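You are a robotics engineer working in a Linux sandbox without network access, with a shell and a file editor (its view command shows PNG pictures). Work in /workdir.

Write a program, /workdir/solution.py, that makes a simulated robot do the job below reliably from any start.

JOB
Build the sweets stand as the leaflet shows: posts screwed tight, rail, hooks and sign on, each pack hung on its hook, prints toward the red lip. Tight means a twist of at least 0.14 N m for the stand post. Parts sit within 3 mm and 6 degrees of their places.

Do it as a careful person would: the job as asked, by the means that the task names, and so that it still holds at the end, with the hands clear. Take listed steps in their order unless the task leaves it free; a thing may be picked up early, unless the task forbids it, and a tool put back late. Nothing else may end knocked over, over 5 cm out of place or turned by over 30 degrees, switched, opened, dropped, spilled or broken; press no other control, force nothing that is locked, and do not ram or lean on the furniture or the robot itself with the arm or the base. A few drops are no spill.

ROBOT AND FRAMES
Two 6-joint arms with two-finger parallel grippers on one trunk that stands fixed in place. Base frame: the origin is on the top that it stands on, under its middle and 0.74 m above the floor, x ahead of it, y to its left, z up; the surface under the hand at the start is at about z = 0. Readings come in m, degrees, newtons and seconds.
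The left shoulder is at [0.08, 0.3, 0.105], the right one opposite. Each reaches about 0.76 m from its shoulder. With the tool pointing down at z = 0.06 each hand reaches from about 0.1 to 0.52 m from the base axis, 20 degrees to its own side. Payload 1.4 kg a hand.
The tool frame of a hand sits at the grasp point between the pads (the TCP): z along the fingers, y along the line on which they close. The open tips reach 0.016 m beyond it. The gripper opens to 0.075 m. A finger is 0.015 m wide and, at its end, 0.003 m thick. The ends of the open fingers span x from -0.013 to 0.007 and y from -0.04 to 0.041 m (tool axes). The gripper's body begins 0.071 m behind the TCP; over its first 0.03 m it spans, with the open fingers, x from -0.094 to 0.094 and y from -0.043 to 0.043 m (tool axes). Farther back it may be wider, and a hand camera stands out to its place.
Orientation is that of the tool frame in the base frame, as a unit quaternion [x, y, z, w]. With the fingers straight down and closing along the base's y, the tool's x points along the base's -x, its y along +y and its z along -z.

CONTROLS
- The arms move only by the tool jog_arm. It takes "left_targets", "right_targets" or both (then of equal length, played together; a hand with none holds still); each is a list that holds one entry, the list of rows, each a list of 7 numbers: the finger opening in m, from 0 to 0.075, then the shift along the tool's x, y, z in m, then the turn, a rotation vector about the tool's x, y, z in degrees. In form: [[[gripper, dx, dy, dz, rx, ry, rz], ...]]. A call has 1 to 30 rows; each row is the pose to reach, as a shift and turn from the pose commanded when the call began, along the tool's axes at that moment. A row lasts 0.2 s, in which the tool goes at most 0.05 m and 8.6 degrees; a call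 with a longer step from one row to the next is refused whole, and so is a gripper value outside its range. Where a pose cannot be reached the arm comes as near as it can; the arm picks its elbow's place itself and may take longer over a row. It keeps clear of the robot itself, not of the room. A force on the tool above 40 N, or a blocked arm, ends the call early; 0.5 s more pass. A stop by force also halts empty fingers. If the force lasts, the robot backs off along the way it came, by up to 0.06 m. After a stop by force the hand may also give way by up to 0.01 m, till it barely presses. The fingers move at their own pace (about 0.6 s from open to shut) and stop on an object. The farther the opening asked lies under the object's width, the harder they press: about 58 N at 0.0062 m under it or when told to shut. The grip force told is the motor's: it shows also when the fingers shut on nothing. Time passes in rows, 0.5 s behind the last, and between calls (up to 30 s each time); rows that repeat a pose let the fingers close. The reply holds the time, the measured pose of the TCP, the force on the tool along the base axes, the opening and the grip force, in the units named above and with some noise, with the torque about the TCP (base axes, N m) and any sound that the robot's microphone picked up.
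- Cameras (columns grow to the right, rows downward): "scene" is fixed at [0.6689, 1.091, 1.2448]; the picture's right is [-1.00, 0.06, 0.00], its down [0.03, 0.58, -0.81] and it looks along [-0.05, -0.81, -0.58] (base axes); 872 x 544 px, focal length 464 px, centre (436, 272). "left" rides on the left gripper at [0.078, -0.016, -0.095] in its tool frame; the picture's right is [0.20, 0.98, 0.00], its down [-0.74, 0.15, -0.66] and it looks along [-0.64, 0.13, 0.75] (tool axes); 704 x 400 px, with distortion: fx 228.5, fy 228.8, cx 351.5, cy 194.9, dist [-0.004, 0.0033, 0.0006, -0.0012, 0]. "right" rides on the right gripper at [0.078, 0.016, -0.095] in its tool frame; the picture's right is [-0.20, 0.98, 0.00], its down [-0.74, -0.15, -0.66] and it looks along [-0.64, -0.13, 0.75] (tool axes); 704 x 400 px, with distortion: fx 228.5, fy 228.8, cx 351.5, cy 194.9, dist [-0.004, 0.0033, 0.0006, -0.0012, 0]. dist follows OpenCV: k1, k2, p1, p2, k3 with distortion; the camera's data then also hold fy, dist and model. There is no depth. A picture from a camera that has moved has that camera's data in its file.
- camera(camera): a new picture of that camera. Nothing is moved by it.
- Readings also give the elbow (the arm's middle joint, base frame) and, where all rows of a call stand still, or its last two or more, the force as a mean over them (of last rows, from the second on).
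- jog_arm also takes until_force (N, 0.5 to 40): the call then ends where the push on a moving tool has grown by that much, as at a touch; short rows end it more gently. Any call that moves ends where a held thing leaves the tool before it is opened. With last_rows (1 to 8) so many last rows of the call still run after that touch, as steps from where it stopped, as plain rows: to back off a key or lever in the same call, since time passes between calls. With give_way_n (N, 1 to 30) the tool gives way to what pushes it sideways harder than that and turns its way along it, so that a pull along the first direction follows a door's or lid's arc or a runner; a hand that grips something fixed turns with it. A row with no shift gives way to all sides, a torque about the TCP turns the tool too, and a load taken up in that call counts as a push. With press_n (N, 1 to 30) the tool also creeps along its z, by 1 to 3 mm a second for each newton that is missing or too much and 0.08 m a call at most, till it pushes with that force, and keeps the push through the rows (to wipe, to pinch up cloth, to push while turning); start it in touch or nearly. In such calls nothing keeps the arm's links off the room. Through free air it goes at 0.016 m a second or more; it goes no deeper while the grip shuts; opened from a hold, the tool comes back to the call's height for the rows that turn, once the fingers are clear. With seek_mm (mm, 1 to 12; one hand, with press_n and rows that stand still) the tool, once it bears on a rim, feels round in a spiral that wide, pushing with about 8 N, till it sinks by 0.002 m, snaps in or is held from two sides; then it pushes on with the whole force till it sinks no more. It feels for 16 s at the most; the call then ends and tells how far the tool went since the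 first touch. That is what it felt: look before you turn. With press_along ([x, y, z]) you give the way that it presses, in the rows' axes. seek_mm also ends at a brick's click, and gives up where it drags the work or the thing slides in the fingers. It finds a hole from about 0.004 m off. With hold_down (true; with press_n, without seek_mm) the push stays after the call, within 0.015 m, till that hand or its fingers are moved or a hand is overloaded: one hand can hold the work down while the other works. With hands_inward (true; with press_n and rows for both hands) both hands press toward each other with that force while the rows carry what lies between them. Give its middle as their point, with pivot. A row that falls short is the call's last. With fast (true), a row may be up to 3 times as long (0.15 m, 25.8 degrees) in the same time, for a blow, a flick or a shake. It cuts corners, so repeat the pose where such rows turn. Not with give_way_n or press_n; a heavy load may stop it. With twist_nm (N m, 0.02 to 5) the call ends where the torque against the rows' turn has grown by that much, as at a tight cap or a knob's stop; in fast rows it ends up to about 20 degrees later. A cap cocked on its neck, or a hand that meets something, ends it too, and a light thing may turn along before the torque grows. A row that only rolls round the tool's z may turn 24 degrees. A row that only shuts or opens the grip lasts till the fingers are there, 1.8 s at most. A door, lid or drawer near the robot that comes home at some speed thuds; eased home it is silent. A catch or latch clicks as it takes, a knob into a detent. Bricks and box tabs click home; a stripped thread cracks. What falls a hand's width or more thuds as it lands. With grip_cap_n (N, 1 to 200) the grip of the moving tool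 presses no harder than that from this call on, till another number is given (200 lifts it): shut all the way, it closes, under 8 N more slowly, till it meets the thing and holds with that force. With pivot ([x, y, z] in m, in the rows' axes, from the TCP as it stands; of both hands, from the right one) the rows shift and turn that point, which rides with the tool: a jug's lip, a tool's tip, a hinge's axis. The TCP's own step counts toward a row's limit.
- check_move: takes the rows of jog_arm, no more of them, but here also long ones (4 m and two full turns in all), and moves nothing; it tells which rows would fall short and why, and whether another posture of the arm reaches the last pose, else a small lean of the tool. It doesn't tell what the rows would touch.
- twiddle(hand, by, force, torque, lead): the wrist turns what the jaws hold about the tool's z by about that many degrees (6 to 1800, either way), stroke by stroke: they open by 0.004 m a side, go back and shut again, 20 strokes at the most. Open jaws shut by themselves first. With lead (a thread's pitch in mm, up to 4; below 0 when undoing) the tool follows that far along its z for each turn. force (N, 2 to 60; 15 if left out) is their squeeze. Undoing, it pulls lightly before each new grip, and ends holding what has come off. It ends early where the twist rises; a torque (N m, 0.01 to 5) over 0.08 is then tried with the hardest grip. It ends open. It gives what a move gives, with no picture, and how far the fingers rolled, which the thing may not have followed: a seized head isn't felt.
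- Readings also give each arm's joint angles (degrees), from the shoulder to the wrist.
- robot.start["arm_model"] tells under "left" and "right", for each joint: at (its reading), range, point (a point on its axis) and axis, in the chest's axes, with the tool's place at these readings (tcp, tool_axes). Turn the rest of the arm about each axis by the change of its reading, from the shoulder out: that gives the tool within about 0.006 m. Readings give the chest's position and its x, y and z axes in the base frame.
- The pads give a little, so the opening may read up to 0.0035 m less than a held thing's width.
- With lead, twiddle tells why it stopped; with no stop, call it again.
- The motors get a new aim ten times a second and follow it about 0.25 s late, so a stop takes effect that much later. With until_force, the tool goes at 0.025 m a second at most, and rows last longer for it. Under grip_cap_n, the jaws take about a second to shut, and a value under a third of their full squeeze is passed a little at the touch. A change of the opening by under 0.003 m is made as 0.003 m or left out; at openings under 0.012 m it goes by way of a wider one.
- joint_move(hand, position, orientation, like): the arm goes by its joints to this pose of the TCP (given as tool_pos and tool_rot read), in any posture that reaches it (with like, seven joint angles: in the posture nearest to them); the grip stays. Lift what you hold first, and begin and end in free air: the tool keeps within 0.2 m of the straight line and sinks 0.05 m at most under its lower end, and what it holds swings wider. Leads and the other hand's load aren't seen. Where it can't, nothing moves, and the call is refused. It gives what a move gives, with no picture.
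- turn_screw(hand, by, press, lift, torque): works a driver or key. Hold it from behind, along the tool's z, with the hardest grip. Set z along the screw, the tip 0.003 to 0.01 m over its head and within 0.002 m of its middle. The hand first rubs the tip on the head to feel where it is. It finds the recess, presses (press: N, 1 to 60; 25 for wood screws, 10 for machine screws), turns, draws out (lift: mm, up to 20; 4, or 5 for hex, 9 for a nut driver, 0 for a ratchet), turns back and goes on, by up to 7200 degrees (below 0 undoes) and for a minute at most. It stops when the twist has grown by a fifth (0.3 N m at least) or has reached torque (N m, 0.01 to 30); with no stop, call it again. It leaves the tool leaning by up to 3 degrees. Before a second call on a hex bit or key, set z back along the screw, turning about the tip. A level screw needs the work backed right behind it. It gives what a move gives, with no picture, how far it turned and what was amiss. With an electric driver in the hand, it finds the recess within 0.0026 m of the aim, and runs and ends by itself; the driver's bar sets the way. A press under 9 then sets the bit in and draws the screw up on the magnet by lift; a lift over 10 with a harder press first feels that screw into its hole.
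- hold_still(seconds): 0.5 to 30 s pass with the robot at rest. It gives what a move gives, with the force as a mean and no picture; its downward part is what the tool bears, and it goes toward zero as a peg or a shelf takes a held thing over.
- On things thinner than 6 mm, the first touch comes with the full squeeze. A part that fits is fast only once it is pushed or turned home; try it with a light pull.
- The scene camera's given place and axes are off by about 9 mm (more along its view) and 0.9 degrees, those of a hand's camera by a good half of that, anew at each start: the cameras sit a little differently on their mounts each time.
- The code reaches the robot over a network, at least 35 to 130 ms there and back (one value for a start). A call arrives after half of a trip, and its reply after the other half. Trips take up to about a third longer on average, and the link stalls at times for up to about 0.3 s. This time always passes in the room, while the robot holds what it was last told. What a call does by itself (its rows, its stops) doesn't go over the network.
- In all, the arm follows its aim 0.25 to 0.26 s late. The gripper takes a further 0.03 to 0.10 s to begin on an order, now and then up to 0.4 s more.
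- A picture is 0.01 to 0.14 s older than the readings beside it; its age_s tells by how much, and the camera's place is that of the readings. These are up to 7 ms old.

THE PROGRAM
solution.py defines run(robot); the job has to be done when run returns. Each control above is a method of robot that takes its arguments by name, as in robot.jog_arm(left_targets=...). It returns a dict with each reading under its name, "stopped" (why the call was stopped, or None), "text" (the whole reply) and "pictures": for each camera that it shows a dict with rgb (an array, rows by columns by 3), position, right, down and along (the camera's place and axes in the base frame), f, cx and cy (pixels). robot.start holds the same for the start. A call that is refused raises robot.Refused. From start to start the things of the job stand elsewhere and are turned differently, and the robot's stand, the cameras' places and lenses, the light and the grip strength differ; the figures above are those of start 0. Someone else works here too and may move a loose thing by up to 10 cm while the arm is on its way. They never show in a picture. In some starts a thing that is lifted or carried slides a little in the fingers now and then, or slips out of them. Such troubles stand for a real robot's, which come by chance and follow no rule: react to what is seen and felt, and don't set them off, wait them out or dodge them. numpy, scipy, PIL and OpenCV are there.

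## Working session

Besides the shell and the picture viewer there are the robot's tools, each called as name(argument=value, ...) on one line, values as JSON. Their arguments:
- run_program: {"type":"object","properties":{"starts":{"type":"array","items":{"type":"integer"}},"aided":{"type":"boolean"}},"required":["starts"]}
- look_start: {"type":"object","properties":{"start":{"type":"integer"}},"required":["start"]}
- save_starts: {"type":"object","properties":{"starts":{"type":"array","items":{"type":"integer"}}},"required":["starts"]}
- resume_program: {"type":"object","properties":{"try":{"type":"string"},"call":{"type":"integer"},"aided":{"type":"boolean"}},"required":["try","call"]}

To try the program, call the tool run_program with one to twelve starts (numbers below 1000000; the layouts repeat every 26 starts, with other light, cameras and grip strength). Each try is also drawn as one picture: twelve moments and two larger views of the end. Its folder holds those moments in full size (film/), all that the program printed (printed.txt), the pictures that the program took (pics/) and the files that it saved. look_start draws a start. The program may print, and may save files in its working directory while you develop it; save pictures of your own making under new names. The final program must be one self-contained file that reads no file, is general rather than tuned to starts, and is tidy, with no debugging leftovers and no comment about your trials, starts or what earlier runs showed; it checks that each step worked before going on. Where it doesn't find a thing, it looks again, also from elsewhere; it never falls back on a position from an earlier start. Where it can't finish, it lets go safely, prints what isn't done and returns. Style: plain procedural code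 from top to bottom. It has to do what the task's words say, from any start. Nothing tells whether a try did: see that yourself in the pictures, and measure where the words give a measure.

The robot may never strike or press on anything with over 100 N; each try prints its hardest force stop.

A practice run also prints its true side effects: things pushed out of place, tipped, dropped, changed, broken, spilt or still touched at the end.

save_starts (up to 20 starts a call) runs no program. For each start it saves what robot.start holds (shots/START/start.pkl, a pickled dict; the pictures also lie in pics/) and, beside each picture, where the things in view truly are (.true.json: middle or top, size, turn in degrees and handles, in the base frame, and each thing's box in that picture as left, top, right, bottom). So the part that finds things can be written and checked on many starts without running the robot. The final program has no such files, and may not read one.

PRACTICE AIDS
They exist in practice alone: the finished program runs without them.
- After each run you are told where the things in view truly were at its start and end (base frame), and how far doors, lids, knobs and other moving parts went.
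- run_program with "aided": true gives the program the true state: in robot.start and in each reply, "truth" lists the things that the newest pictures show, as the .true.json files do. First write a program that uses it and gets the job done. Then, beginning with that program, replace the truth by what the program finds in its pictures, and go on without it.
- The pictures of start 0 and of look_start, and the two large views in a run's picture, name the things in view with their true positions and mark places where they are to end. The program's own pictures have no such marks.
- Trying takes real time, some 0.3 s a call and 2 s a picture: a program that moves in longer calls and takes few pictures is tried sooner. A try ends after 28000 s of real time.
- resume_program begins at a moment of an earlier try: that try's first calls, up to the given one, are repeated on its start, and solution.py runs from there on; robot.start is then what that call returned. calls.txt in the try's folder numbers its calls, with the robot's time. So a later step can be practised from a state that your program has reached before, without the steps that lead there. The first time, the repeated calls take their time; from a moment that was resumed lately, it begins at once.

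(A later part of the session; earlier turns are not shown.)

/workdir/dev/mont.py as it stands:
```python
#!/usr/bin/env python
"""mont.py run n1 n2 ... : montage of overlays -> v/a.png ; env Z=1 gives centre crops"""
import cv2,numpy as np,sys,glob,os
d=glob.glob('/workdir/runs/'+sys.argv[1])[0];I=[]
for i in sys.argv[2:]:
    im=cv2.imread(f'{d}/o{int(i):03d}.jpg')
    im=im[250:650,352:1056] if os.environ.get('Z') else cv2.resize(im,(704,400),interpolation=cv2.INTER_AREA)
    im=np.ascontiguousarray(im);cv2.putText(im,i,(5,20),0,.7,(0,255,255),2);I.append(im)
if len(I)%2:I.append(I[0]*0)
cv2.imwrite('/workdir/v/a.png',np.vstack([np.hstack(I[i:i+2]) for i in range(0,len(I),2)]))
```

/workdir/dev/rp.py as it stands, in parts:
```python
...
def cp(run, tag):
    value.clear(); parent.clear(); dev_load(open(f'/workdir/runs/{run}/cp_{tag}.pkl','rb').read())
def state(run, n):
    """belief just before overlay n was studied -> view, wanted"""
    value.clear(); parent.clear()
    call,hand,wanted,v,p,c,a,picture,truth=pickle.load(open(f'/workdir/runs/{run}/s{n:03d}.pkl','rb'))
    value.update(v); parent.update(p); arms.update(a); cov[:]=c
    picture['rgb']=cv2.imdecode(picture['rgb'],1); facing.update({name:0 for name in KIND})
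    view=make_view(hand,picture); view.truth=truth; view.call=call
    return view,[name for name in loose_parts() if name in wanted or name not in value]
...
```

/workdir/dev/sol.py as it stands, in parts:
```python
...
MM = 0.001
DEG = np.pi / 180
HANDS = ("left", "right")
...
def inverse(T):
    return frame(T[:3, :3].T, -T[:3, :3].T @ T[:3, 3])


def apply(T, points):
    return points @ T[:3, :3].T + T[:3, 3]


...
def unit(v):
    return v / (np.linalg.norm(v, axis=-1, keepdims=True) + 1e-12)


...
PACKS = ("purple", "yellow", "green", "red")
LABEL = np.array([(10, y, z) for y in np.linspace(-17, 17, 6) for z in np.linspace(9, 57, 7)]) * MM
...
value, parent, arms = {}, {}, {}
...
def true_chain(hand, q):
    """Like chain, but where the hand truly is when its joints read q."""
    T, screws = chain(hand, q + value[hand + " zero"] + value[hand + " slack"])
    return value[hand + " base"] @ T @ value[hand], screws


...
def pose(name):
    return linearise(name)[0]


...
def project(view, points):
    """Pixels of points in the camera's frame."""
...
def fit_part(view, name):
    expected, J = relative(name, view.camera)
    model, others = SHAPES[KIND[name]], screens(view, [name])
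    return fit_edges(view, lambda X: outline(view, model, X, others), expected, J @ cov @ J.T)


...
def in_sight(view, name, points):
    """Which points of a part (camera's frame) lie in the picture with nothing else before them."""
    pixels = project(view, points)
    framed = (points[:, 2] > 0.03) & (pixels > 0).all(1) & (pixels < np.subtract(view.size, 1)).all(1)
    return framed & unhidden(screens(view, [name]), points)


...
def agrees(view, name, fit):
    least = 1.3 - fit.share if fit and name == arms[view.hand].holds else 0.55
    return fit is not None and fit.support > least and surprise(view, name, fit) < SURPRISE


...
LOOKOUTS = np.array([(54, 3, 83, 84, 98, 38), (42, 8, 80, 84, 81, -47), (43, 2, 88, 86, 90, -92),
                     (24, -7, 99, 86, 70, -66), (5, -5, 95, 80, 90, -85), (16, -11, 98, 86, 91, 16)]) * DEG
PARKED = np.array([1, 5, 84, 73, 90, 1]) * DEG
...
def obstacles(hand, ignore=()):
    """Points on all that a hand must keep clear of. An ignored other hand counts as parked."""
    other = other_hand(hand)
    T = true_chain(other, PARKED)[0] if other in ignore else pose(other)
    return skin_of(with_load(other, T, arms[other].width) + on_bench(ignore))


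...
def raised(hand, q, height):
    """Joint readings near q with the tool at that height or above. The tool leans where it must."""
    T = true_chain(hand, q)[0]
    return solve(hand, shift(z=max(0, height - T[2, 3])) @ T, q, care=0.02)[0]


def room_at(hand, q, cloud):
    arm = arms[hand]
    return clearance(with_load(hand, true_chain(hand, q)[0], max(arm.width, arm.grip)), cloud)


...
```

```bash
cd /workdir; for s in 22 23 24; do echo == $s; grep "DROPP\|STOP\|PUT\|TROUBLE\|out of reach\|tight way\|FETCH.*pack" runs/045_start$s/log.txt | cut -c1-150; done; dev/lg 045_start17 465 500 " off \| ease \|inhand" | head -20
```

```text
== 22
[107] tight way 0.016059390044418354 0.0167445726914918
[395] FETCH purple pack right (-0.0 13.6 88.5 -110.4 110.4 29.6) pitch 30
[411] DROPPING purple pack 4 6
[417] TROUBLE the purple pack has slipped out of the fingers [('hook rail', [0.198, -0.034, 0.122], 90.0, 0), ('header si', [0.197, -0.035, 0.159], 90
[431] FETCH purple pack right (-0.0 13.6 88.5 -110.4 110.4 29.6) pitch 30
[468] FETCH yellow pack right (-0.0 17.3 89.7 -118.7 118.7 16.7) pitch 16
[481] DROPPING yellow pack 1 6
[487] TROUBLE the yellow pack has slipped out of the fingers [('hook rail', [0.198, -0.034, 0.122], 90.0, 0), ('header si', [0.197, -0.035, 0.159], 90
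[515] STOP 0.17459514898887218 0.8476775172731155 0.9006943290699355 right (-12.6 0.0 44.7 0.0 70.0 0.0) (380.0 -283.0 18.0 -69.3 69.3 69.3)
[540] PUT (0.4 0.5 -0.6 0.1 0.1 0.1) [-1.5  0.5  1.3]
[543] STOP 0.43302735635932194 0.7727928549855128 0.7160131700614792 right (-10.6 0.0 55.6 0.0 120.0 0.0) (390.0 90.0 8.0 0.0 0.0 90.0)
[569] PUT (0.5 -0.9 0.7 -0.3 -0.3 -0.0) [-1.6 -0.6  1.3]
[572] FETCH yellow pack left (-0.0 22.0 90.0 122.0 122.0 -10.7) pitch 10
[615] STOP 0.17689328178665803 0.8728969562613891 0.9169321094393891 right (-13.0 0.0 49.2 0.0 90.0 0.0) (380.0 -283.0 18.0 -69.3 69.3 69.3)
[628] DROPPING green pack 3 15
[635] TROUBLE the green pack has slipped out of the fingers [('hook rail', [0.198, -0.034, 0.122], 90.0, 0), ('header si', [0.197, -0.035, 0.159], 90.
[650] STOP 0.17781583740922033 0.8845446159345699 0.9169321094393891 right (-13.0 0.0 49.2 0.0 90.0 0.0) (380.0 -283.0 18.0 -69.3 69.3 69.3)
[669] PUT (0.2 0.0 -0.0 -0.1 0.1 0.2) [-0.8 -0.5  2.1]
[672] STOP 0.4260447723871363 0.7950020204528861 0.664077825374154 right (-10.6 0.0 55.6 0.0 120.0 0.0) (350.0 -380.0 8.0 -0.0 -0.0 -90.0)
[696] PUT (1.0 -0.3 1.1 0.0 -0.4 0.2) [-0.3  0.   2.3]
[699] FETCH green pack right (-0.0 19.0 90.0 -122.0 122.0 10.7) pitch 10
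[734] FETCH red pack right (-0.0 19.0 90.0 -122.0 122.0 10.7) pitch 10
== 23
[114] tight way 0.018229971079672065 0.016332222590141728
[423] FETCH purple pack right (-0.0 14.6 88.9 -112.8 112.8 26.1) pitch 26
[441] DROPPING purple pack 1 6
[447] TROUBLE the purple pack has slipped out of the fingers [('hook rail', [0.198, -0.034, 0.122], 90.0, 0), ('header si', [0.197, -0.035, 0.159], 90
[463] STOP 0.16662877153653866 0.8700091388920224 0.863959229564004 right (-13.0 0.0 49.2 0.0 90.0 0.0) (390.0 -117.0 18.0 69.3 69.3 -69.3)
[483] PUT (-0.1 0.4 -0.3 -0.4 -0.0 0.0) [0.4 0.  2. ]
[486] STOP 0.45619840170593695 0.7958311967073571 0.717106865053296 right (-10.6 0.0 55.6 0.0 120.0 0.0) (380.0 90.0 8.0 0.0 0.0 90.0)
[512] PUT (-0.1 -0.8 0.9 -0.0 -0.0 -0.1) [-0.4 -0.4  1.6]
[515] FETCH purple pack left (-0.0 22.0 90.0 122.0 122.0 -10.7) pitch 10
[550] FETCH yellow pack right (-0.0 17.3 89.7 -118.7 118.7 16.7) pitch 16
[565] DROPPING yellow pack 2 6
[572] TROUBLE the yellow pack has slipped out of the fingers [('hook rail', [0.198, -0.034, 0.122], 90.0, 0), ('header si', [0.197, -0.035, 0.159], 90
[599] FETCH yellow pack right (-0.0 17.3 89.7 -118.7 118.7 16.7) pitch 16
[636] FETCH green pack right (-0.0 19.0 90.0 -122.0 122.0 10.7) pitch 10
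[651] DROPPING green pack 3 5
[657] TROUBLE the green pack has slipped out of the fingers [('hook rail', [0.198, -0.034, 0.122], 90.0, 0), ('header si', [0.197, -0.035, 0.159], 90.
[694] TROUBLE the green pack is nowhere to be seen [('hook rail', [0.198, -0.034, 0.122], 90.0, 0), ('header si', [0.197, -0.035, 0.159], 90.0, 0), ('
[728] STOP 0.19635234089109 0.8731271156188595 0.9057861735775943 right (11.8 0.0 42.4 0.0 -70.0 0.0) (366.5 -321.4 18.1 46.7 -80.9 46.7)
[745] TROUBLE the green pack has slipped out of the fingers [('hook rail', [0.198, -0.034, 0.122], 90.0, 0), ('header si', [0.197, -0.035, 0.159], 90.
[768] STOP 0.5242497457097828 0.8499746032575562 0.7796667130008275 right (10.6 -0.0 55.6 -155.9 0.0 90.0) (380.0 -260.0 8.0 -0.0 -0.0 -120.0)
[781] TROUBLE the green pack is not where the hand reached for it [('hook rail', [0.198, -0.034, 0.122], 90.0, 0), ('header si', [0.197, -0.035, 0.159
[806] STOP 0.49365041625357425 0.8003466264778016 0.7796667130008275 right (10.6 -0.0 55.6 -155.9 0.0 90.0) (380.0 -260.0 8.0 -0.0 -0.0 -120.0)
[817] TROUBLE the green pack is not where the hand reached for it [('hook rail', [0.198, -0.034, 0.122], 90.0, 0), ('header si', [0.197, -0.035, 0.159
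[835] STOP 0.49069597981491664 0.7955808779981988 0.7796667130008275 right (10.6 -0.0 55.6 -155.9 0.0 90.0) (380.0 -260.0 8.0 -0.0 -0.0 -120.0)
[859] PUT (-1.2 1.0 0.3 0.0 0.1 0.3) [ 0.8 -1.   1.2]
[862] FETCH green pack right (-0.0 19.0 90.0 -122.0 122.0 10.7) pitch 10
[897] FETCH red pack right (-0.0 19.0 90.0 -122.0 122.0 10.7) pitch 10
== 24
[271] TROUBLE the hook 1 did not go into its hole [('hook rail', [0.198, -0.036, 0.122], 90.0, 0), ('header si', [0.399, -0.035, 0.037], 91.0, 0), ('d
[421] FETCH purple pack right (-0.0 14.6 88.9 -112.8 112.8 26.1) pitch 26
[434] DROPPING purple pack 5 6
[440] TROUBLE the purple pack has slipped out of the fingers [('hook rail', [0.198, -0.036, 0.122], 90.0, 0), ('header si', [0.197, -0.035, 0.159], 90
[453] STOP 0.18271438328970227 0.8734009319180225 0.9088205653275097 right (-13.0 0.0 49.2 0.0 90.0 0.0) (390.0 -223.0 18.0 -69.3 69.3 69.3)
[472] PUT (0.3 -0.2 -0.0 0.1 0.1 -0.0) [1.6 0.1 1.3]
[475] STOP 0.4426193633745161 0.7773595293247961 0.7211088543491369 right (-10.6 0.0 55.6 0.0 120.0 0.0) (390.0 70.0 8.0 0.0 0.0 90.0)
[500] PUT (0.4 -0.6 0.1 -0.3 -0.2 -0.0) [ 0.9 -0.3  1.8]
[503] FETCH purple pack left (-0.0 22.0 90.0 122.0 122.0 -10.7) pitch 10
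[540] FETCH yellow pack right (-0.0 19.0 90.0 -122.0 122.0 10.7) pitch 10
[575] FETCH green pack right (-0.0 19.0 90.0 -122.0 122.0 10.7) pitch 10
[592] DROPPING green pack 1 5
[598] TROUBLE the green pack has slipped out of the fingers [('hook rail', [0.198, -0.036, 0.122], 90.0, 0), ('header si', [0.197, -0.035, 0.159], 90.
[613] STOP 0.16057462017314347 0.8706324446564094 0.8621981321475385 right (-13.0 0.0 49.2 0.0 90.0 0.0) (363.5 -68.6 18.0 -46.7 80.9 46.7)
[636] PUT (-0.7 -1.0 0.5 -0.0 -0.1 0.1) [ 0.8  1.9 -0.2]
[639] STOP 0.4288689558459183 0.7622756715775364 0.7348289960119332 left (-10.6 0.0 55.6 0.0 120.0 0.0) (390.0 -40.0 8.0 -0.0 -0.0 -120.0)
[667] PUT (0.1 0.2 0.4 0.2 -0.3 -0.0) [0.1 0.1 1.9]
[670] FETCH green pack right (-0.0 19.0 90.0 -122.0 122.0 10.7) pitch 10
[711] FETCH red pack right (-0.0 19.0 90.0 -122.0 122.0 10.7) pitch 10
[728] DROPPING red pack 4 6
[734] TROUBLE the red pack has slipped out of the fingers [('hook rail', [0.198, -0.036, 0.122], 90.0, 0), ('header si', [0.198, -0.035, 0.159], 90.0,
[754] FETCH red pack right (-0.0 19.0 90.0 -122.0 122.0 10.7) pitch 10
[466] o110 r fot:0.68/3 ral:0.96/1 sin:0.92/2 red:0.91/1 po2:1.00/0 ho2:0.96/1 |
[468] o111 r fot:0.96/4 ral:0.73/0 sin:0.80/1 red:0.98/1 ho1:0.83/0 ho2:0.95/1 |
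[473] o112 l fot:1.00/5 ral:0.92/1 sin:0.94/3 pur:0.61/3 red:0.93/2 po1:0.97/0 ho1:1.00/1 ho3:1.00/0 ho4:0.98/2 |
[475] o113 l fot:1.00/3 ral:0.93/0 sin:0.97/1 pur:0.78/1 po1:0.97/0 ho3:1.00/0 ho4:0.68/0 *gre:0.90/0 red:0.58/2 |
[477] o114 l ral:0.62/1 sin:0.92/6 pur:0.90/0 red:0.97/0 po2:0.94/4 ho1:1.00/0 ho2:0.86/0 ho3:1.00/0 ho4:0.75/0 | gre:0.55/5
[479] o115 l fot:0.89/0 ral:1.00/0 sin:1.00/2 pur:0.69/5 po1:0.98/0 ho1:0.73/0 ho3:1.00/0 ho4:1.00/0 red:0.74/1 |
[482] o116 l fot:0.97/1 sin:0.95/0 pur:1.00/1 po1:0.98/0 |
[484] o117 l fot:1.00/3 ral:0.95/0 sin:0.89/3 pur:0.87/2 po1:1.00/0 ho4:0.91/1 |
[488] TROUBLE the yellow pack is nowhere to be seen [('hook rail', [0.198, -0.035, 0.122], 90.0, 0), ('header si', [0.197, -0.035, 0.159], 90.0, 0), ('display h', [0.226, 0.081, 0.13], 90.0,
[491] o118 l fot:0.96/3 ral:1.00/0 sin:0.95/2 pur:0.55/1 po1:0.94/1 ho1:0.89/1 ho3:1.00/0 ho4:1.00/1 gre:0.80/4 red:0.71/2 |
[493] o119 l fot:1.00/4 ral:0.91/0 sin:0.97/1 pur:0.84/1 gre:0.91/0 po1:1.00/0 ho3:0.86/0 red:0.59/1 | ho4:0.51/0
[495] o120 l ral:0.95/0 sin:0.87/4 pur:0.90/0 red:1.00/1 po2:0.97/3 ho1:1.00/0 ho2:1.00/0 ho3:1.00/0 ho4:0.81/0 | gre:0.44/2
[497] o121 l fot:0.79/0 ral:0.92/0 sin:0.97/1 pur:0.77/2 po1:0.96/0 ho1:0.72/0 ho2:1.00/0 ho3:0.92/0 ho4:0.87/0 red:0.74/1 |
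[500] o122 l fot:0.93/2 sin:1.00/0 pur:1.00/1 po1:0.96/0 |
```

```bash
cd /workdir; dev/lg 045_start17 440 466 " off \| ease \|inhand" | tail -8;  dev/mont.py 045_start17 106 108 110 111; cp v/a.png v/b.png; dev/lg 045_start23 657 836 " off \| ease \|inhand" | sed 's/ ho[0-9]:[0-9./]*//g; s/ po[12]:[0-9./]*//g; s/ \(ral\|sin\|pur\|yel\):[0-9./]*//g' | cut -c1-110; grep -h "TROUBLE the green" runs/045_start23/log.txt | grep -o "('mint[^)]*)" | uniq
```

```text
[446] o105 r fot:0.95/1 ral:0.86/1 sin:1.00/3 yel:0.98/1 gre:0.96/0 po2:1.00/0 |
[446] DROPPING yellow pack 1 4
[452] TROUBLE the yellow pack has slipped out of the fingers [('hook rail', [0.198, -0.035, 0.122], 90.0, 0), ('header si', [0.197, -0.035, 0.159], 90.0, 0), ('display h', [0.226, 0.081, 0.1
[456] o106 r fot:0.99/3 ral:0.98/0 sin:0.96/1 pur:0.67/0 po1:0.91/1 ho1:0.98/2 ho2:1.00/2 ho3:1.00/1 ho4:0.94/1 |
[458] o107 r fot:0.97/4 ral:0.96/1 sin:0.98/1 po2:1.00/0 ho1:1.00/3 ho2:0.96/1 |
[460] o108 r ral:0.91/1 sin:0.96/3 pur:0.83/1 red:0.93/0 po1:0.73/0 ho1:1.00/0 ho2:1.00/0 ho3:0.97/0 ho4:0.96/0 | gre:0.23/18
[463] o109 r fot:0.91/3 ral:0.97/0 sin:0.96/2 pur:1.00/1 po1:0.74/0 po2:0.89/0 ho1:0.97/1 ho2:1.00/0 ho3:1.00/0 ho4:1.00/1 |
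[466] o110 r fot:0.68/3 ral:0.96/1 sin:0.92/2 red:0.91/1 po2:1.00/0 ho2:0.96/1 |
[657] TROUBLE the green pack has slipped out of the fingers [('hook rail', [0.198, -0.034, 0.122], 90.0, 0), (
[661] o158 r fot:1.00/3 |
[663] o159 r fot:0.97/1 |
[666] o160 r | red:0.47/7
[668] o161 r fot:1.00/1 |
[671] o162 r fot:0.67/3 *red:0.95/1 | red:0.43/3
[673] o163 r fot:0.71/3 *red:0.92/0 |
[678] o164 l fot:0.99/6 |
[680] o165 l fot:0.93/2 red:0.80/2 |
[682] o166 l fot:1.00/0 red:0.89/1 |
[685] o167 l fot:0.95/2 red:0.85/2 |
[688] o168 l fot:0.73/2 |
[691] o169 l fot:1.00/2 |
[694] TROUBLE the green pack is nowhere to be seen [('hook rail', [0.198, -0.034, 0.122], 90.0, 0), ('header s
[697] o170 l fot:1.00/4 |
[699] o171 l fot:0.94/2 red:0.82/1 |
[702] o172 l fot:1.00/0 red:0.83/0 |
[705] o173 l fot:0.93/1 red:0.80/0 |
[708] o174 l fot:0.79/2 |
[711] o175 l fot:0.96/4 |
[715] o176 r fot:1.00/4 |
[717] o177 r fot:1.00/2 |
[720] o178 r red:0.87/0 |
[722] o179 r fot:1.00/2 |
[725] o180 r fot:0.67/2 *gre:0.93/0 *red:0.98/1 |
[727] o181 r fot:0.94/2 gre:0.96/1 *red:0.91/0 |
[728] STOP 0.19635234089109 0.8731271156188595 0.9057861735775943 right (11.8 0.0 42.4 0.0 -70.0 0.0) (366.5 -
[732] o182 r gre:0.86/2 | red:0.35/2
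[735] o183 r gre:0.89/1 | red:0.41/4
[737] o184 r gre:0.86/0 | red:0.46/4
[739] jog_arm {'grip_cap_n': 10} []
[739] width 0.049
[741] o185 r gre:0.83/0 | red:0.34/2
[743] jog_arm {} ['heard: thud', 'stopped in row 16 (right hand): the held thing left the tool; the commanded 
[745] TROUBLE the green pack has slipped out of the fingers [('hook rail', [0.198, -0.034, 0.122], 90.0, 0), (
[749] o186 r fot:1.00/3 |
[751] o187 r fot:1.00/2 |
[754] o188 r red:0.97/1 |
[756] o189 r fot:0.96/1 |
[759] o190 r fot:0.69/7 *red:0.98/1 |
[761] o191 r fot:0.96/3 *gre:0.93/0 *red:0.92/0 |
[766] o192 l fot:1.00/4 gre:0.82/1 |
[768] o193 l fot:0.92/1 gre:0.78/1 | red:0.48/3
[768] STOP 0.5242497457097828 0.8499746032575562 0.7796667130008275 right (10.6 -0.0 55.6 -155.9 0.0 90.0) (38
[774] o194 r fot:0.62/2 red:0.93/4 gre:0.73/1 |
[777] o195 r fot:0.56/4 red:0.91/1 gre:0.75/1 |
[779] o196 r fot:0.82/2 red:1.00/7 gre:0.71/1 |
[781] TROUBLE the green pack is not where the hand reached for it [('hook rail', [0.198, -0.034, 0.122], 90.0,
[788] o197 r fot:1.00/3 |
[790] o198 r fot:0.97/2 |
[793] o199 r red:0.95/2 | gre:0.53/3
[795] o200 r fot:1.00/2 |
[798] o201 r fot:0.78/6 gre:0.58/0 red:0.81/3 |
[800] o202 r fot:0.86/2 gre:0.93/1 red:0.91/1 |
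[806] o203 l fot:1.00/3 gre:0.85/0 |
[806] STOP 0.49365041625357425 0.8003466264778016 0.7796667130008275 right (10.6 -0.0 55.6 -155.9 0.0 90.0) (3
[811] o204 r fot:0.58/6 red:0.94/2 gre:0.71/1 |
[813] o205 r fot:0.63/3 red:0.93/1 gre:0.74/1 |
[815] o206 r fot:0.78/0 red:1.00/1 gre:0.75/1 |
[817] TROUBLE the green pack is not where the hand reached for it [('hook rail', [0.198, -0.034, 0.122], 90.0,
[823] o207 r fot:1.00/2 |
[825] o208 r fot:0.97/2 |
[827] o209 r red:0.92/1 gre:0.58/3 |
[829] o210 r fot:0.99/3 |
[832] o211 r fot:0.76/4 gre:0.96/0 *red:0.80/0 |
[835] o212 r fot:0.94/4 gre:0.92/0 *red:0.87/0 |
[835] STOP 0.49069597981491664 0.7955808779981988 0.7796667130008275 right (10.6 -0.0 55.6 -155.9 0.0 90.0) (3
('mint drop', [0.313, -0.341, 0.018], 58.0, 90)
('mint drop', [0.344, -0.367, 0.018], 153.0, 90)
```

View /workdir/v/b.png

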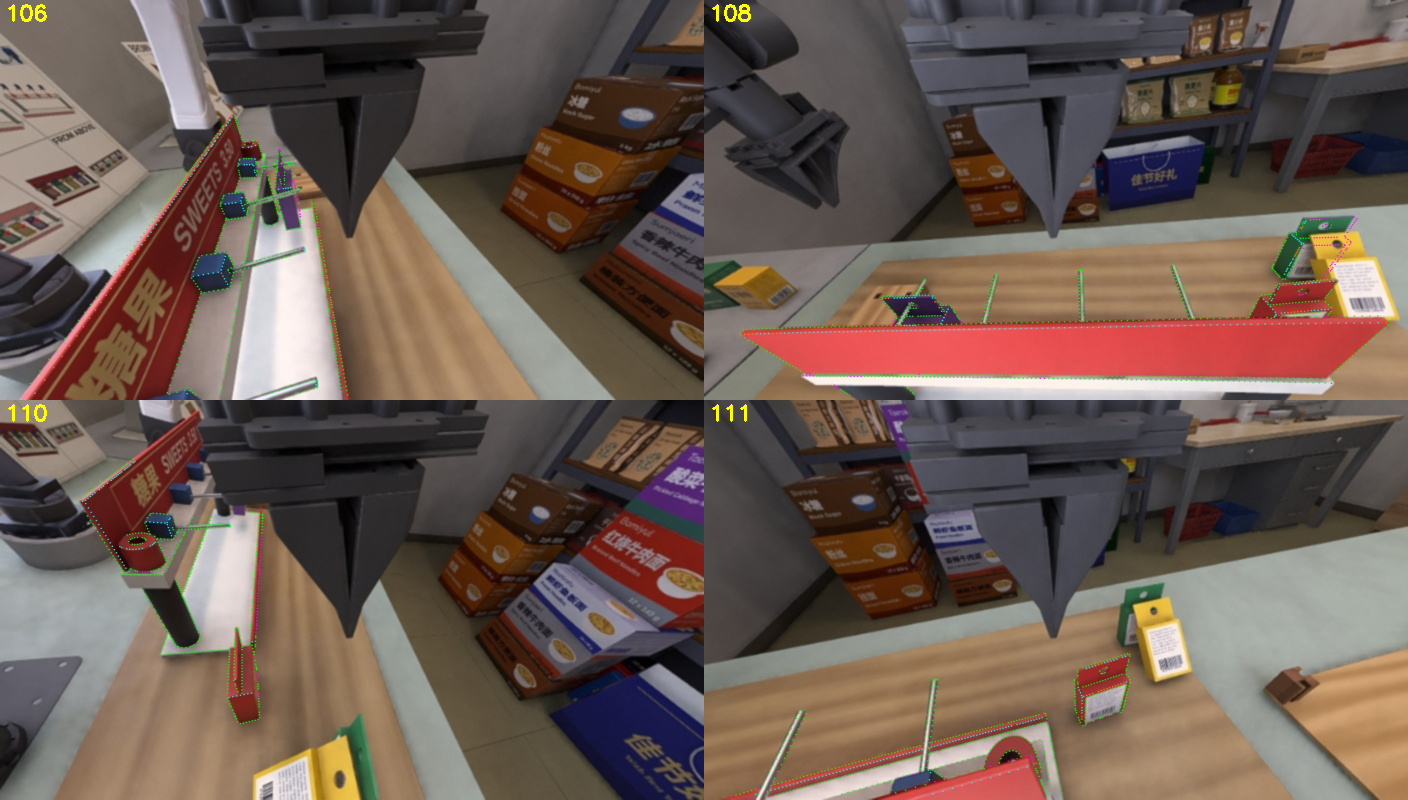

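```bash
cd /workdir; awk -F'[][]' '$2>=720 && $2<=850' runs/045_start23/log.txt | grep "label green" | tr '\n' ';'; dev/mont.py 045_start23 184 191 196 206
```

```text
[725] label green pack 0.98 0.29 0.4;[727] label green pack 0.75 0.34 0.7;[732] label green pack 0.93 0.32 1.1;[735] label green pack 0.93 0.31 1.5;[737] label green pack 0.92 0.31 1.9;[761] label green pack 0.72 0.31 0.4;[766] label green pack 0.40 0.41 0.5;[768] label green pack 0.42 0.32 0.9;[774] label green pack 0.99 0.74 0.4;[777] label green pack 0.99 0.70 0.0;[779] label green pack 0.99 0.58 -0.1;[798] label green pack -0.97 0.30 -0.3;[800] label green pack 0.72 0.32 0.7;[806] label green pack 0.41 0.42 0.8;[811] label green pack 0.99 0.74 0.3;[813] label green pack 0.99 0.62 0.1;[815] label green pack 0.99 0.57 -0.1;[827] label green pack -0.61 0.33 -0.3;[832] label green pack 0.97 0.30 0.7;[835] label green pack 0.72 0.31 1.1;[839] label green pack 0.99 0.69 0.7;[841] label green pack 0.99 0.64 0.4;[843] label green pack 0.99 0.58 0.2;
```

View /workdir/v/a.png

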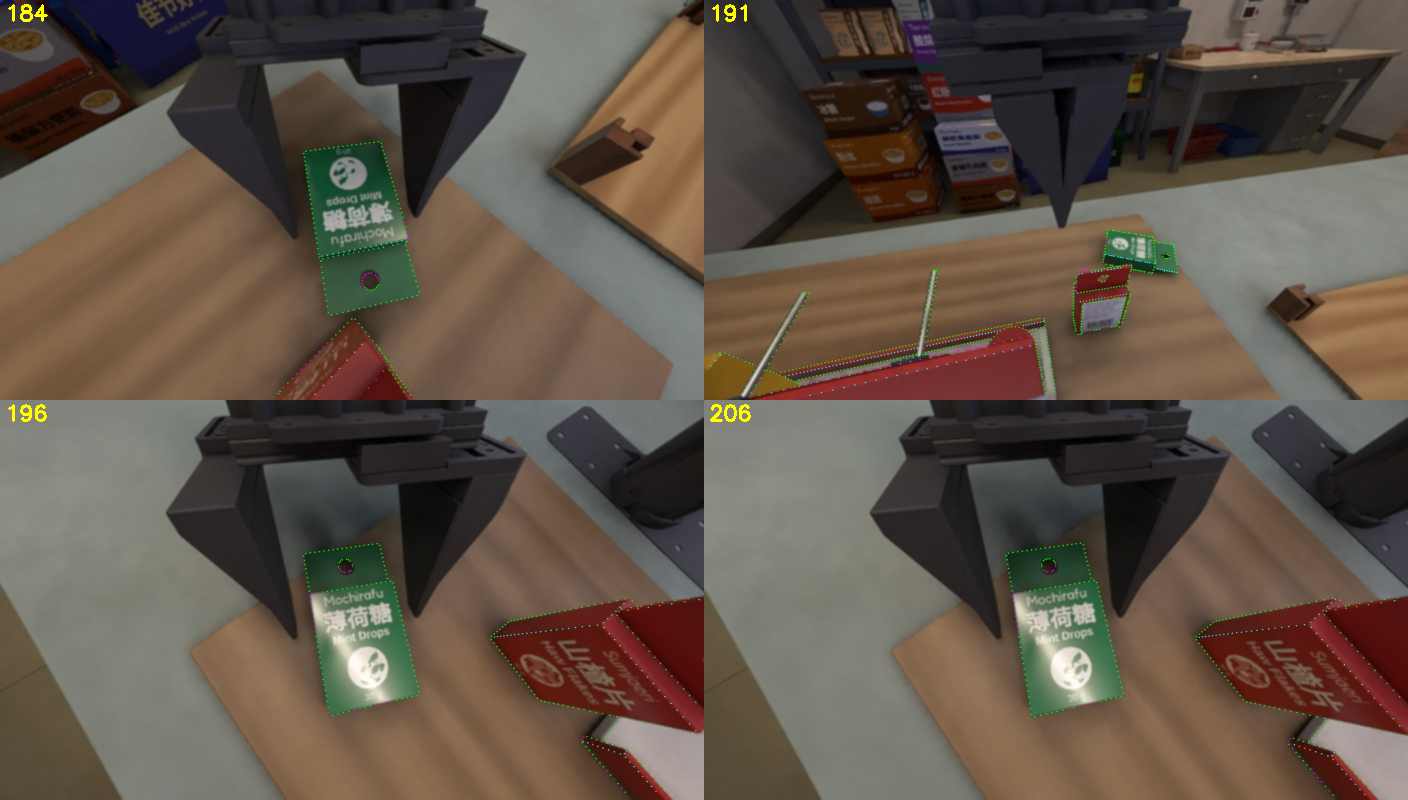

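```bash
cd /workdir/dev; cat > t9.py <<'E'
from rp import *
import sys,os
rows=[]
jobs=[(os.path.basename(r),n) for r in sorted(glob.glob('../runs/040_*')+glob.glob('../runs/036_*')) for n in list(range(2,13))+list(range(88,140,3))]+[('045_start23',n) for n in (182,183,184,192,193,194,195,196,201,202,204,205,206)]
for run,n in jobs[int(sys.argv[1])::2]:
    try: v,w=state(run,n)
    except Exception: continue
    for c in PACKS:
        name=c+' pack'
        if name not in value or parent[name] is not None: continue
        fit=fit_part(v,name)
        if not agrees(v,name,fit): continue
        X=fit.pose; eye=unit(inverse(X)[:3,3]-LABEL.mean(0)*(0,1,1))
        nrm=pose(name)[:3,0]*np.sign(eye[0]); front=nrm[0]>0.5 or nrm[2]>0.5
        face=apply(X,LABEL*(np.sign(eye[0]),1,1)); ok=in_sight(v,name,face)
        if abs(eye[0])<0.15 or ok.sum()<12: continue
        x,y=np.rint(project(v,face[ok])).astype(int).T
        hue,tint,light=cv2.cvtColor((v.rgb[y,x]/arms[v.hand].white).astype(np.float32)[None],cv2.COLOR_RGB2HSV)[0].T
        rows.append((run,n,c,front,abs(eye[0]),ok.sum(),v.maps['white'][y,x].mean(),(v.maps[c][y,x]>0.5).mean(),np.percentile(tint,80),np.median(light)))
pickle.dump(rows,open(f'/tmp/lab{sys.argv[1]}.pkl','wb'))
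E
python t9.py 0 & python t9.py 1; wait; python - <<'E'
import pickle,numpy as np
np.set_printoptions(precision=2,suppress=True,linewidth=200)
R=pickle.load(open('/tmp/lab0.pkl','rb'))+pickle.load(open('/tmp/lab1.pkl','rb'))
for lo,hi in ((.15,.3),(.3,1.1)):
  for c in ('purple','yellow','green','red'):
    for f in (0,1):
        A=np.array([r[4:] for r in R if r[2]==c and r[3]==f and lo<r[4]<hi])
        if len(A): print(lo,c,f,len(A),*[f'{k} {np.percentile(A[:,i],(0,5,50,95,100))}' for k,i in (('w',2),('c',3),('t',4))])
E
```

```text
0.15 purple 0 35 w [0.92 0.97 1.   1.   1.  ] c [0. 0. 0. 0. 0.] t [0.07 0.08 0.11 0.16 0.19]
0.15 yellow 1 15 w [0.   0.   0.   0.51 0.59] c [0.12 0.14 0.97 1.   1.  ] t [0.48 0.49 0.66 0.72 0.72]
0.15 green 0 25 w [0.87 0.96 1.   1.   1.  ] c [0. 0. 0. 0. 0.] t [0.04 0.04 0.08 0.15 0.18]
0.15 red 1 47 w [0. 0. 0. 0. 0.] c [0.   0.   0.1  0.57 0.76] t [0.54 0.56 0.62 0.65 0.66]
0.3 purple 0 38 w [0.54 0.76 0.96 1.   1.  ] c [0. 0. 0. 0. 0.] t [0.05 0.07 0.11 0.21 0.23]
0.3 yellow 0 21 w [0.82 0.87 1.   1.   1.  ] c [0. 0. 0. 0. 0.] t [0.04 0.04 0.08 0.13 0.2 ]
0.3 yellow 1 1 w [0. 0. 0. 0. 0.] c [0.93 0.93 0.93 0.93 0.93] t [0.75 0.75 0.75 0.75 0.75]
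0.3 green 0 51 w [0.69 0.82 1.   1.   1.  ] c [0. 0. 0. 0. 0.] t [0.03 0.05 0.1  0.16 0.22]
0.3 green 1 13 w [0.3  0.3  0.43 0.71 0.74] c [0.17 0.2  0.4  0.67 0.67] t [0.23 0.25 0.35 0.69 0.69]
0.3 red 0 34 w [0.54 0.61 1.   1.   1.  ] c [0. 0. 0. 0. 0.] t [0.05 0.06 0.11 0.22 0.22]
0.3 red 1 17 w [0.   0.   0.   0.02 0.02] c [0.07 0.17 0.74 0.79 0.82] t [0.63 0.64 0.68 0.82 0.82]
```

```bash
cd /workdir/dev; cat > t10.py <<'E'
from rp import *
import itertools
cp('045_start17','trouble488'); v,w=state('045_start17',108)
for n in list(value):
    if n.endswith('pack') and parent[n] is None: del value[n]
xs,ys=np.arange(.14,.49,.04),np.arange(-.46,.47,.04)
G=np.array([(x,y,.02) for x in xs for y in ys]); D=np.array([(0,0,0),(.04,0,0),(-.04,0,0),(0,.04,0),(0,-.04,0),(0,0,.06)])
P=(G[:,None]+D).reshape(-1,3)
def cover(hand,q):
    for h in HANDS: arms[h].q=PARKED; arms[h].width=0
    cloud=obstacles(hand)
    q=next((high for high in (raised(hand,q,h) for h in (0,.2,.24)) if room_at(hand,high,cloud)>25*MM),None)
    if q is None or true_chain(hand,q)[0][2,3]<0.165: return np.zeros(len(G))
    arms[hand].q=q; v.hand=hand; v.camera=hand+' camera'
    S=apply(inverse(pose(v.camera)),P)
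    return ((in_sight(v,'',S)&(np.linalg.norm(S,axis=1)<.5)).reshape(len(G),-1).all(1))*1
def pr(T):
    for r in T.reshape(len(xs),-1)[::-1]: print(' '.join(str(int(a)) if a else '.' for a in r[::-1]))
T=sum(cover(h,q) for h in HANDS for q in LOOKOUTS); pr(T)
C={}
for j1,(j2,j3,j4),j6 in itertools.product((-35,-15,5,25,45),((-30,108,86),(-15,100,86),(5,82,84)),(-90,-45,0,45,90)):
    q=np.array([j1,j2,j3,j4,90,j6]); C[tuple(q)]=sum(cover(h,q*DEG) for h in HANDS)
for k in range(5):
    q=max(C,key=lambda q:(C[q]*0.4**T).sum()); T=T+C.pop(q); print([int(a) for a in q], true_chain('right',np.array(q)*DEG)[0][:3,3])
    if k>=3: pr(T)
E
python t10.py
```

```text
. 1 2 1 1 1 2 4 6 6 7 8 7 6 6 4 3 2 1 1 1 1 1 1
1 1 1 2 1 2 2 3 7 8 10 9 9 9 7 5 3 1 2 2 2 1 1 1
1 1 1 3 2 1 2 5 6 8 10 10 10 9 7 5 3 2 2 3 3 1 1 1
1 1 2 3 3 2 3 4 5 6 6 9 8 6 7 7 4 3 3 3 2 2 1 1
1 1 2 3 3 3 3 5 5 5 4 2 4 6 5 5 1 2 2 2 1 2 1 1
1 1 2 3 3 3 3 4 4 4 1 2 3 3 3 3 2 1 2 2 1 1 1 1
1 1 1 1 2 2 2 3 3 . 1 1 2 3 3 1 1 2 1 1 1 1 1 1
1 . . . 1 2 2 2 1 . . . . . . . . . 1 1 . . . .
. . . . 2 2 2 2 2 . . . . . . . . 1 1 . . . . .
[-15, -30, 108, 86, 90, -90] [ 0.23 -0.39  0.21]
[45, -30, 108, 86, 90, 0] [ 0.16 -0.2   0.2 ]
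[-35, -30, 108, 86, 90, -90] [ 0.19 -0.44  0.21]
[5, -15, 100, 86, 90, 45] [ 0.26 -0.25  0.2 ]
2 2 3 3 3 3 3 5 7 7 8 8 7 6 7 5 4 3 3 3 3 2 3 3
3 4 3 4 4 5 4 5 9 9 10 9 9 9 8 7 5 3 4 5 4 3 4 3
4 4 3 5 5 3 4 7 8 8 10 10 10 9 7 6 5 4 4 4 5 3 2 3
3 4 4 5 4 4 5 6 7 6 6 9 8 6 7 7 5 5 5 5 4 3 3 4
4 4 5 5 5 5 5 8 5 5 4 2 4 6 5 5 2 4 6 6 4 4 4 3
3 4 4 7 7 7 7 6 5 4 1 2 3 3 3 3 3 3 5 5 4 4 4 3
3 4 4 4 6 6 5 6 4 . 1 1 2 3 3 1 1 3 3 4 4 4 3 3
3 2 3 3 4 4 5 5 4 1 2 2 2 2 2 . 1 2 3 4 3 3 2 2
2 2 3 3 5 4 4 5 5 2 2 2 2 1 2 2 2 3 3 2 3 2 2 1
[5, -15, 100, 86, 90, -45] [ 0.26 -0.31  0.2 ]
3 3 4 4 4 4 3 5 7 7 8 8 7 6 7 5 4 3 4 4 4 3 4 4
4 5 4 5 5 5 4 5 9 9 10 9 9 10 8 7 5 3 4 6 5 4 5 4
5 5 4 6 6 3 4 7 8 8 11 10 10 10 8 7 6 4 5 5 6 4 3 4
4 5 5 6 5 4 5 7 8 7 7 9 9 7 8 8 6 6 5 6 5 4 4 4
4 5 6 6 6 6 6 9 6 6 4 2 5 7 6 6 3 5 7 7 5 5 4 3
3 4 4 8 8 8 8 7 6 4 1 2 3 3 3 3 4 4 6 6 4 4 4 3
3 4 4 4 7 7 6 7 5 1 1 1 2 3 3 1 1 4 4 4 4 4 3 3
3 2 3 3 4 5 6 6 5 2 3 2 2 2 2 . 2 3 3 4 3 3 2 2
2 2 3 3 5 4 5 6 6 3 3 4 3 2 3 3 2 3 3 2 3 2 2 1
```

```bash
cd /workdir; ls dev dev/src; wc -l dev/src/*
```

```text
dev:
ba.py
ba1.py
ba2.pkl
ba2.py
bl.py
build.py
cal0.py
cs.pkl
dv.py
e1.py
e2.py
e3.py
e4.py
e5.py
e6.py
e7.py
e8.py
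e9.py
e_fr.py
e_settle.py
e_survey.py
er.py
exp_head.py
facing.npy
fg.py
fg2.py
fg3.py
fr.py
fr2.py
fr3.py
fr4.py
gen_look.py
gen_survey.py
hw.py
kin.py
lg
mont.py
p.py
r.sh
rp.py
s0.txt
sol.py
src
src_bak1
src_bak2
src_bak3
sub.py
t1.py
t10.py
t2.py
t3.py
t4.pkl
t4.py
t5.py
t6.py
t7.pkl
t7.py
t8.py
t9.py
t_press.py
vis0.py
x_drop.py
zoom.py

dev/src:
00_head.py
10_geometry.py
20_parts.py
30_belief.py
40_arms.py
50_vision.py
60_moves.py
70_handling.py
80_job.py
90_dev.py
   17 dev/src/00_head.py
   65 dev/src/10_geometry.py
  156 dev/src/20_parts.py
  116 dev/src/30_belief.py
  148 dev/src/40_arms.py
  461 dev/src/50_vision.py
  170 dev/src/60_moves.py
  361 dev/src/70_handling.py
  274 dev/src/80_job.py
   86 dev/src/90_dev.py
 1854 total
```

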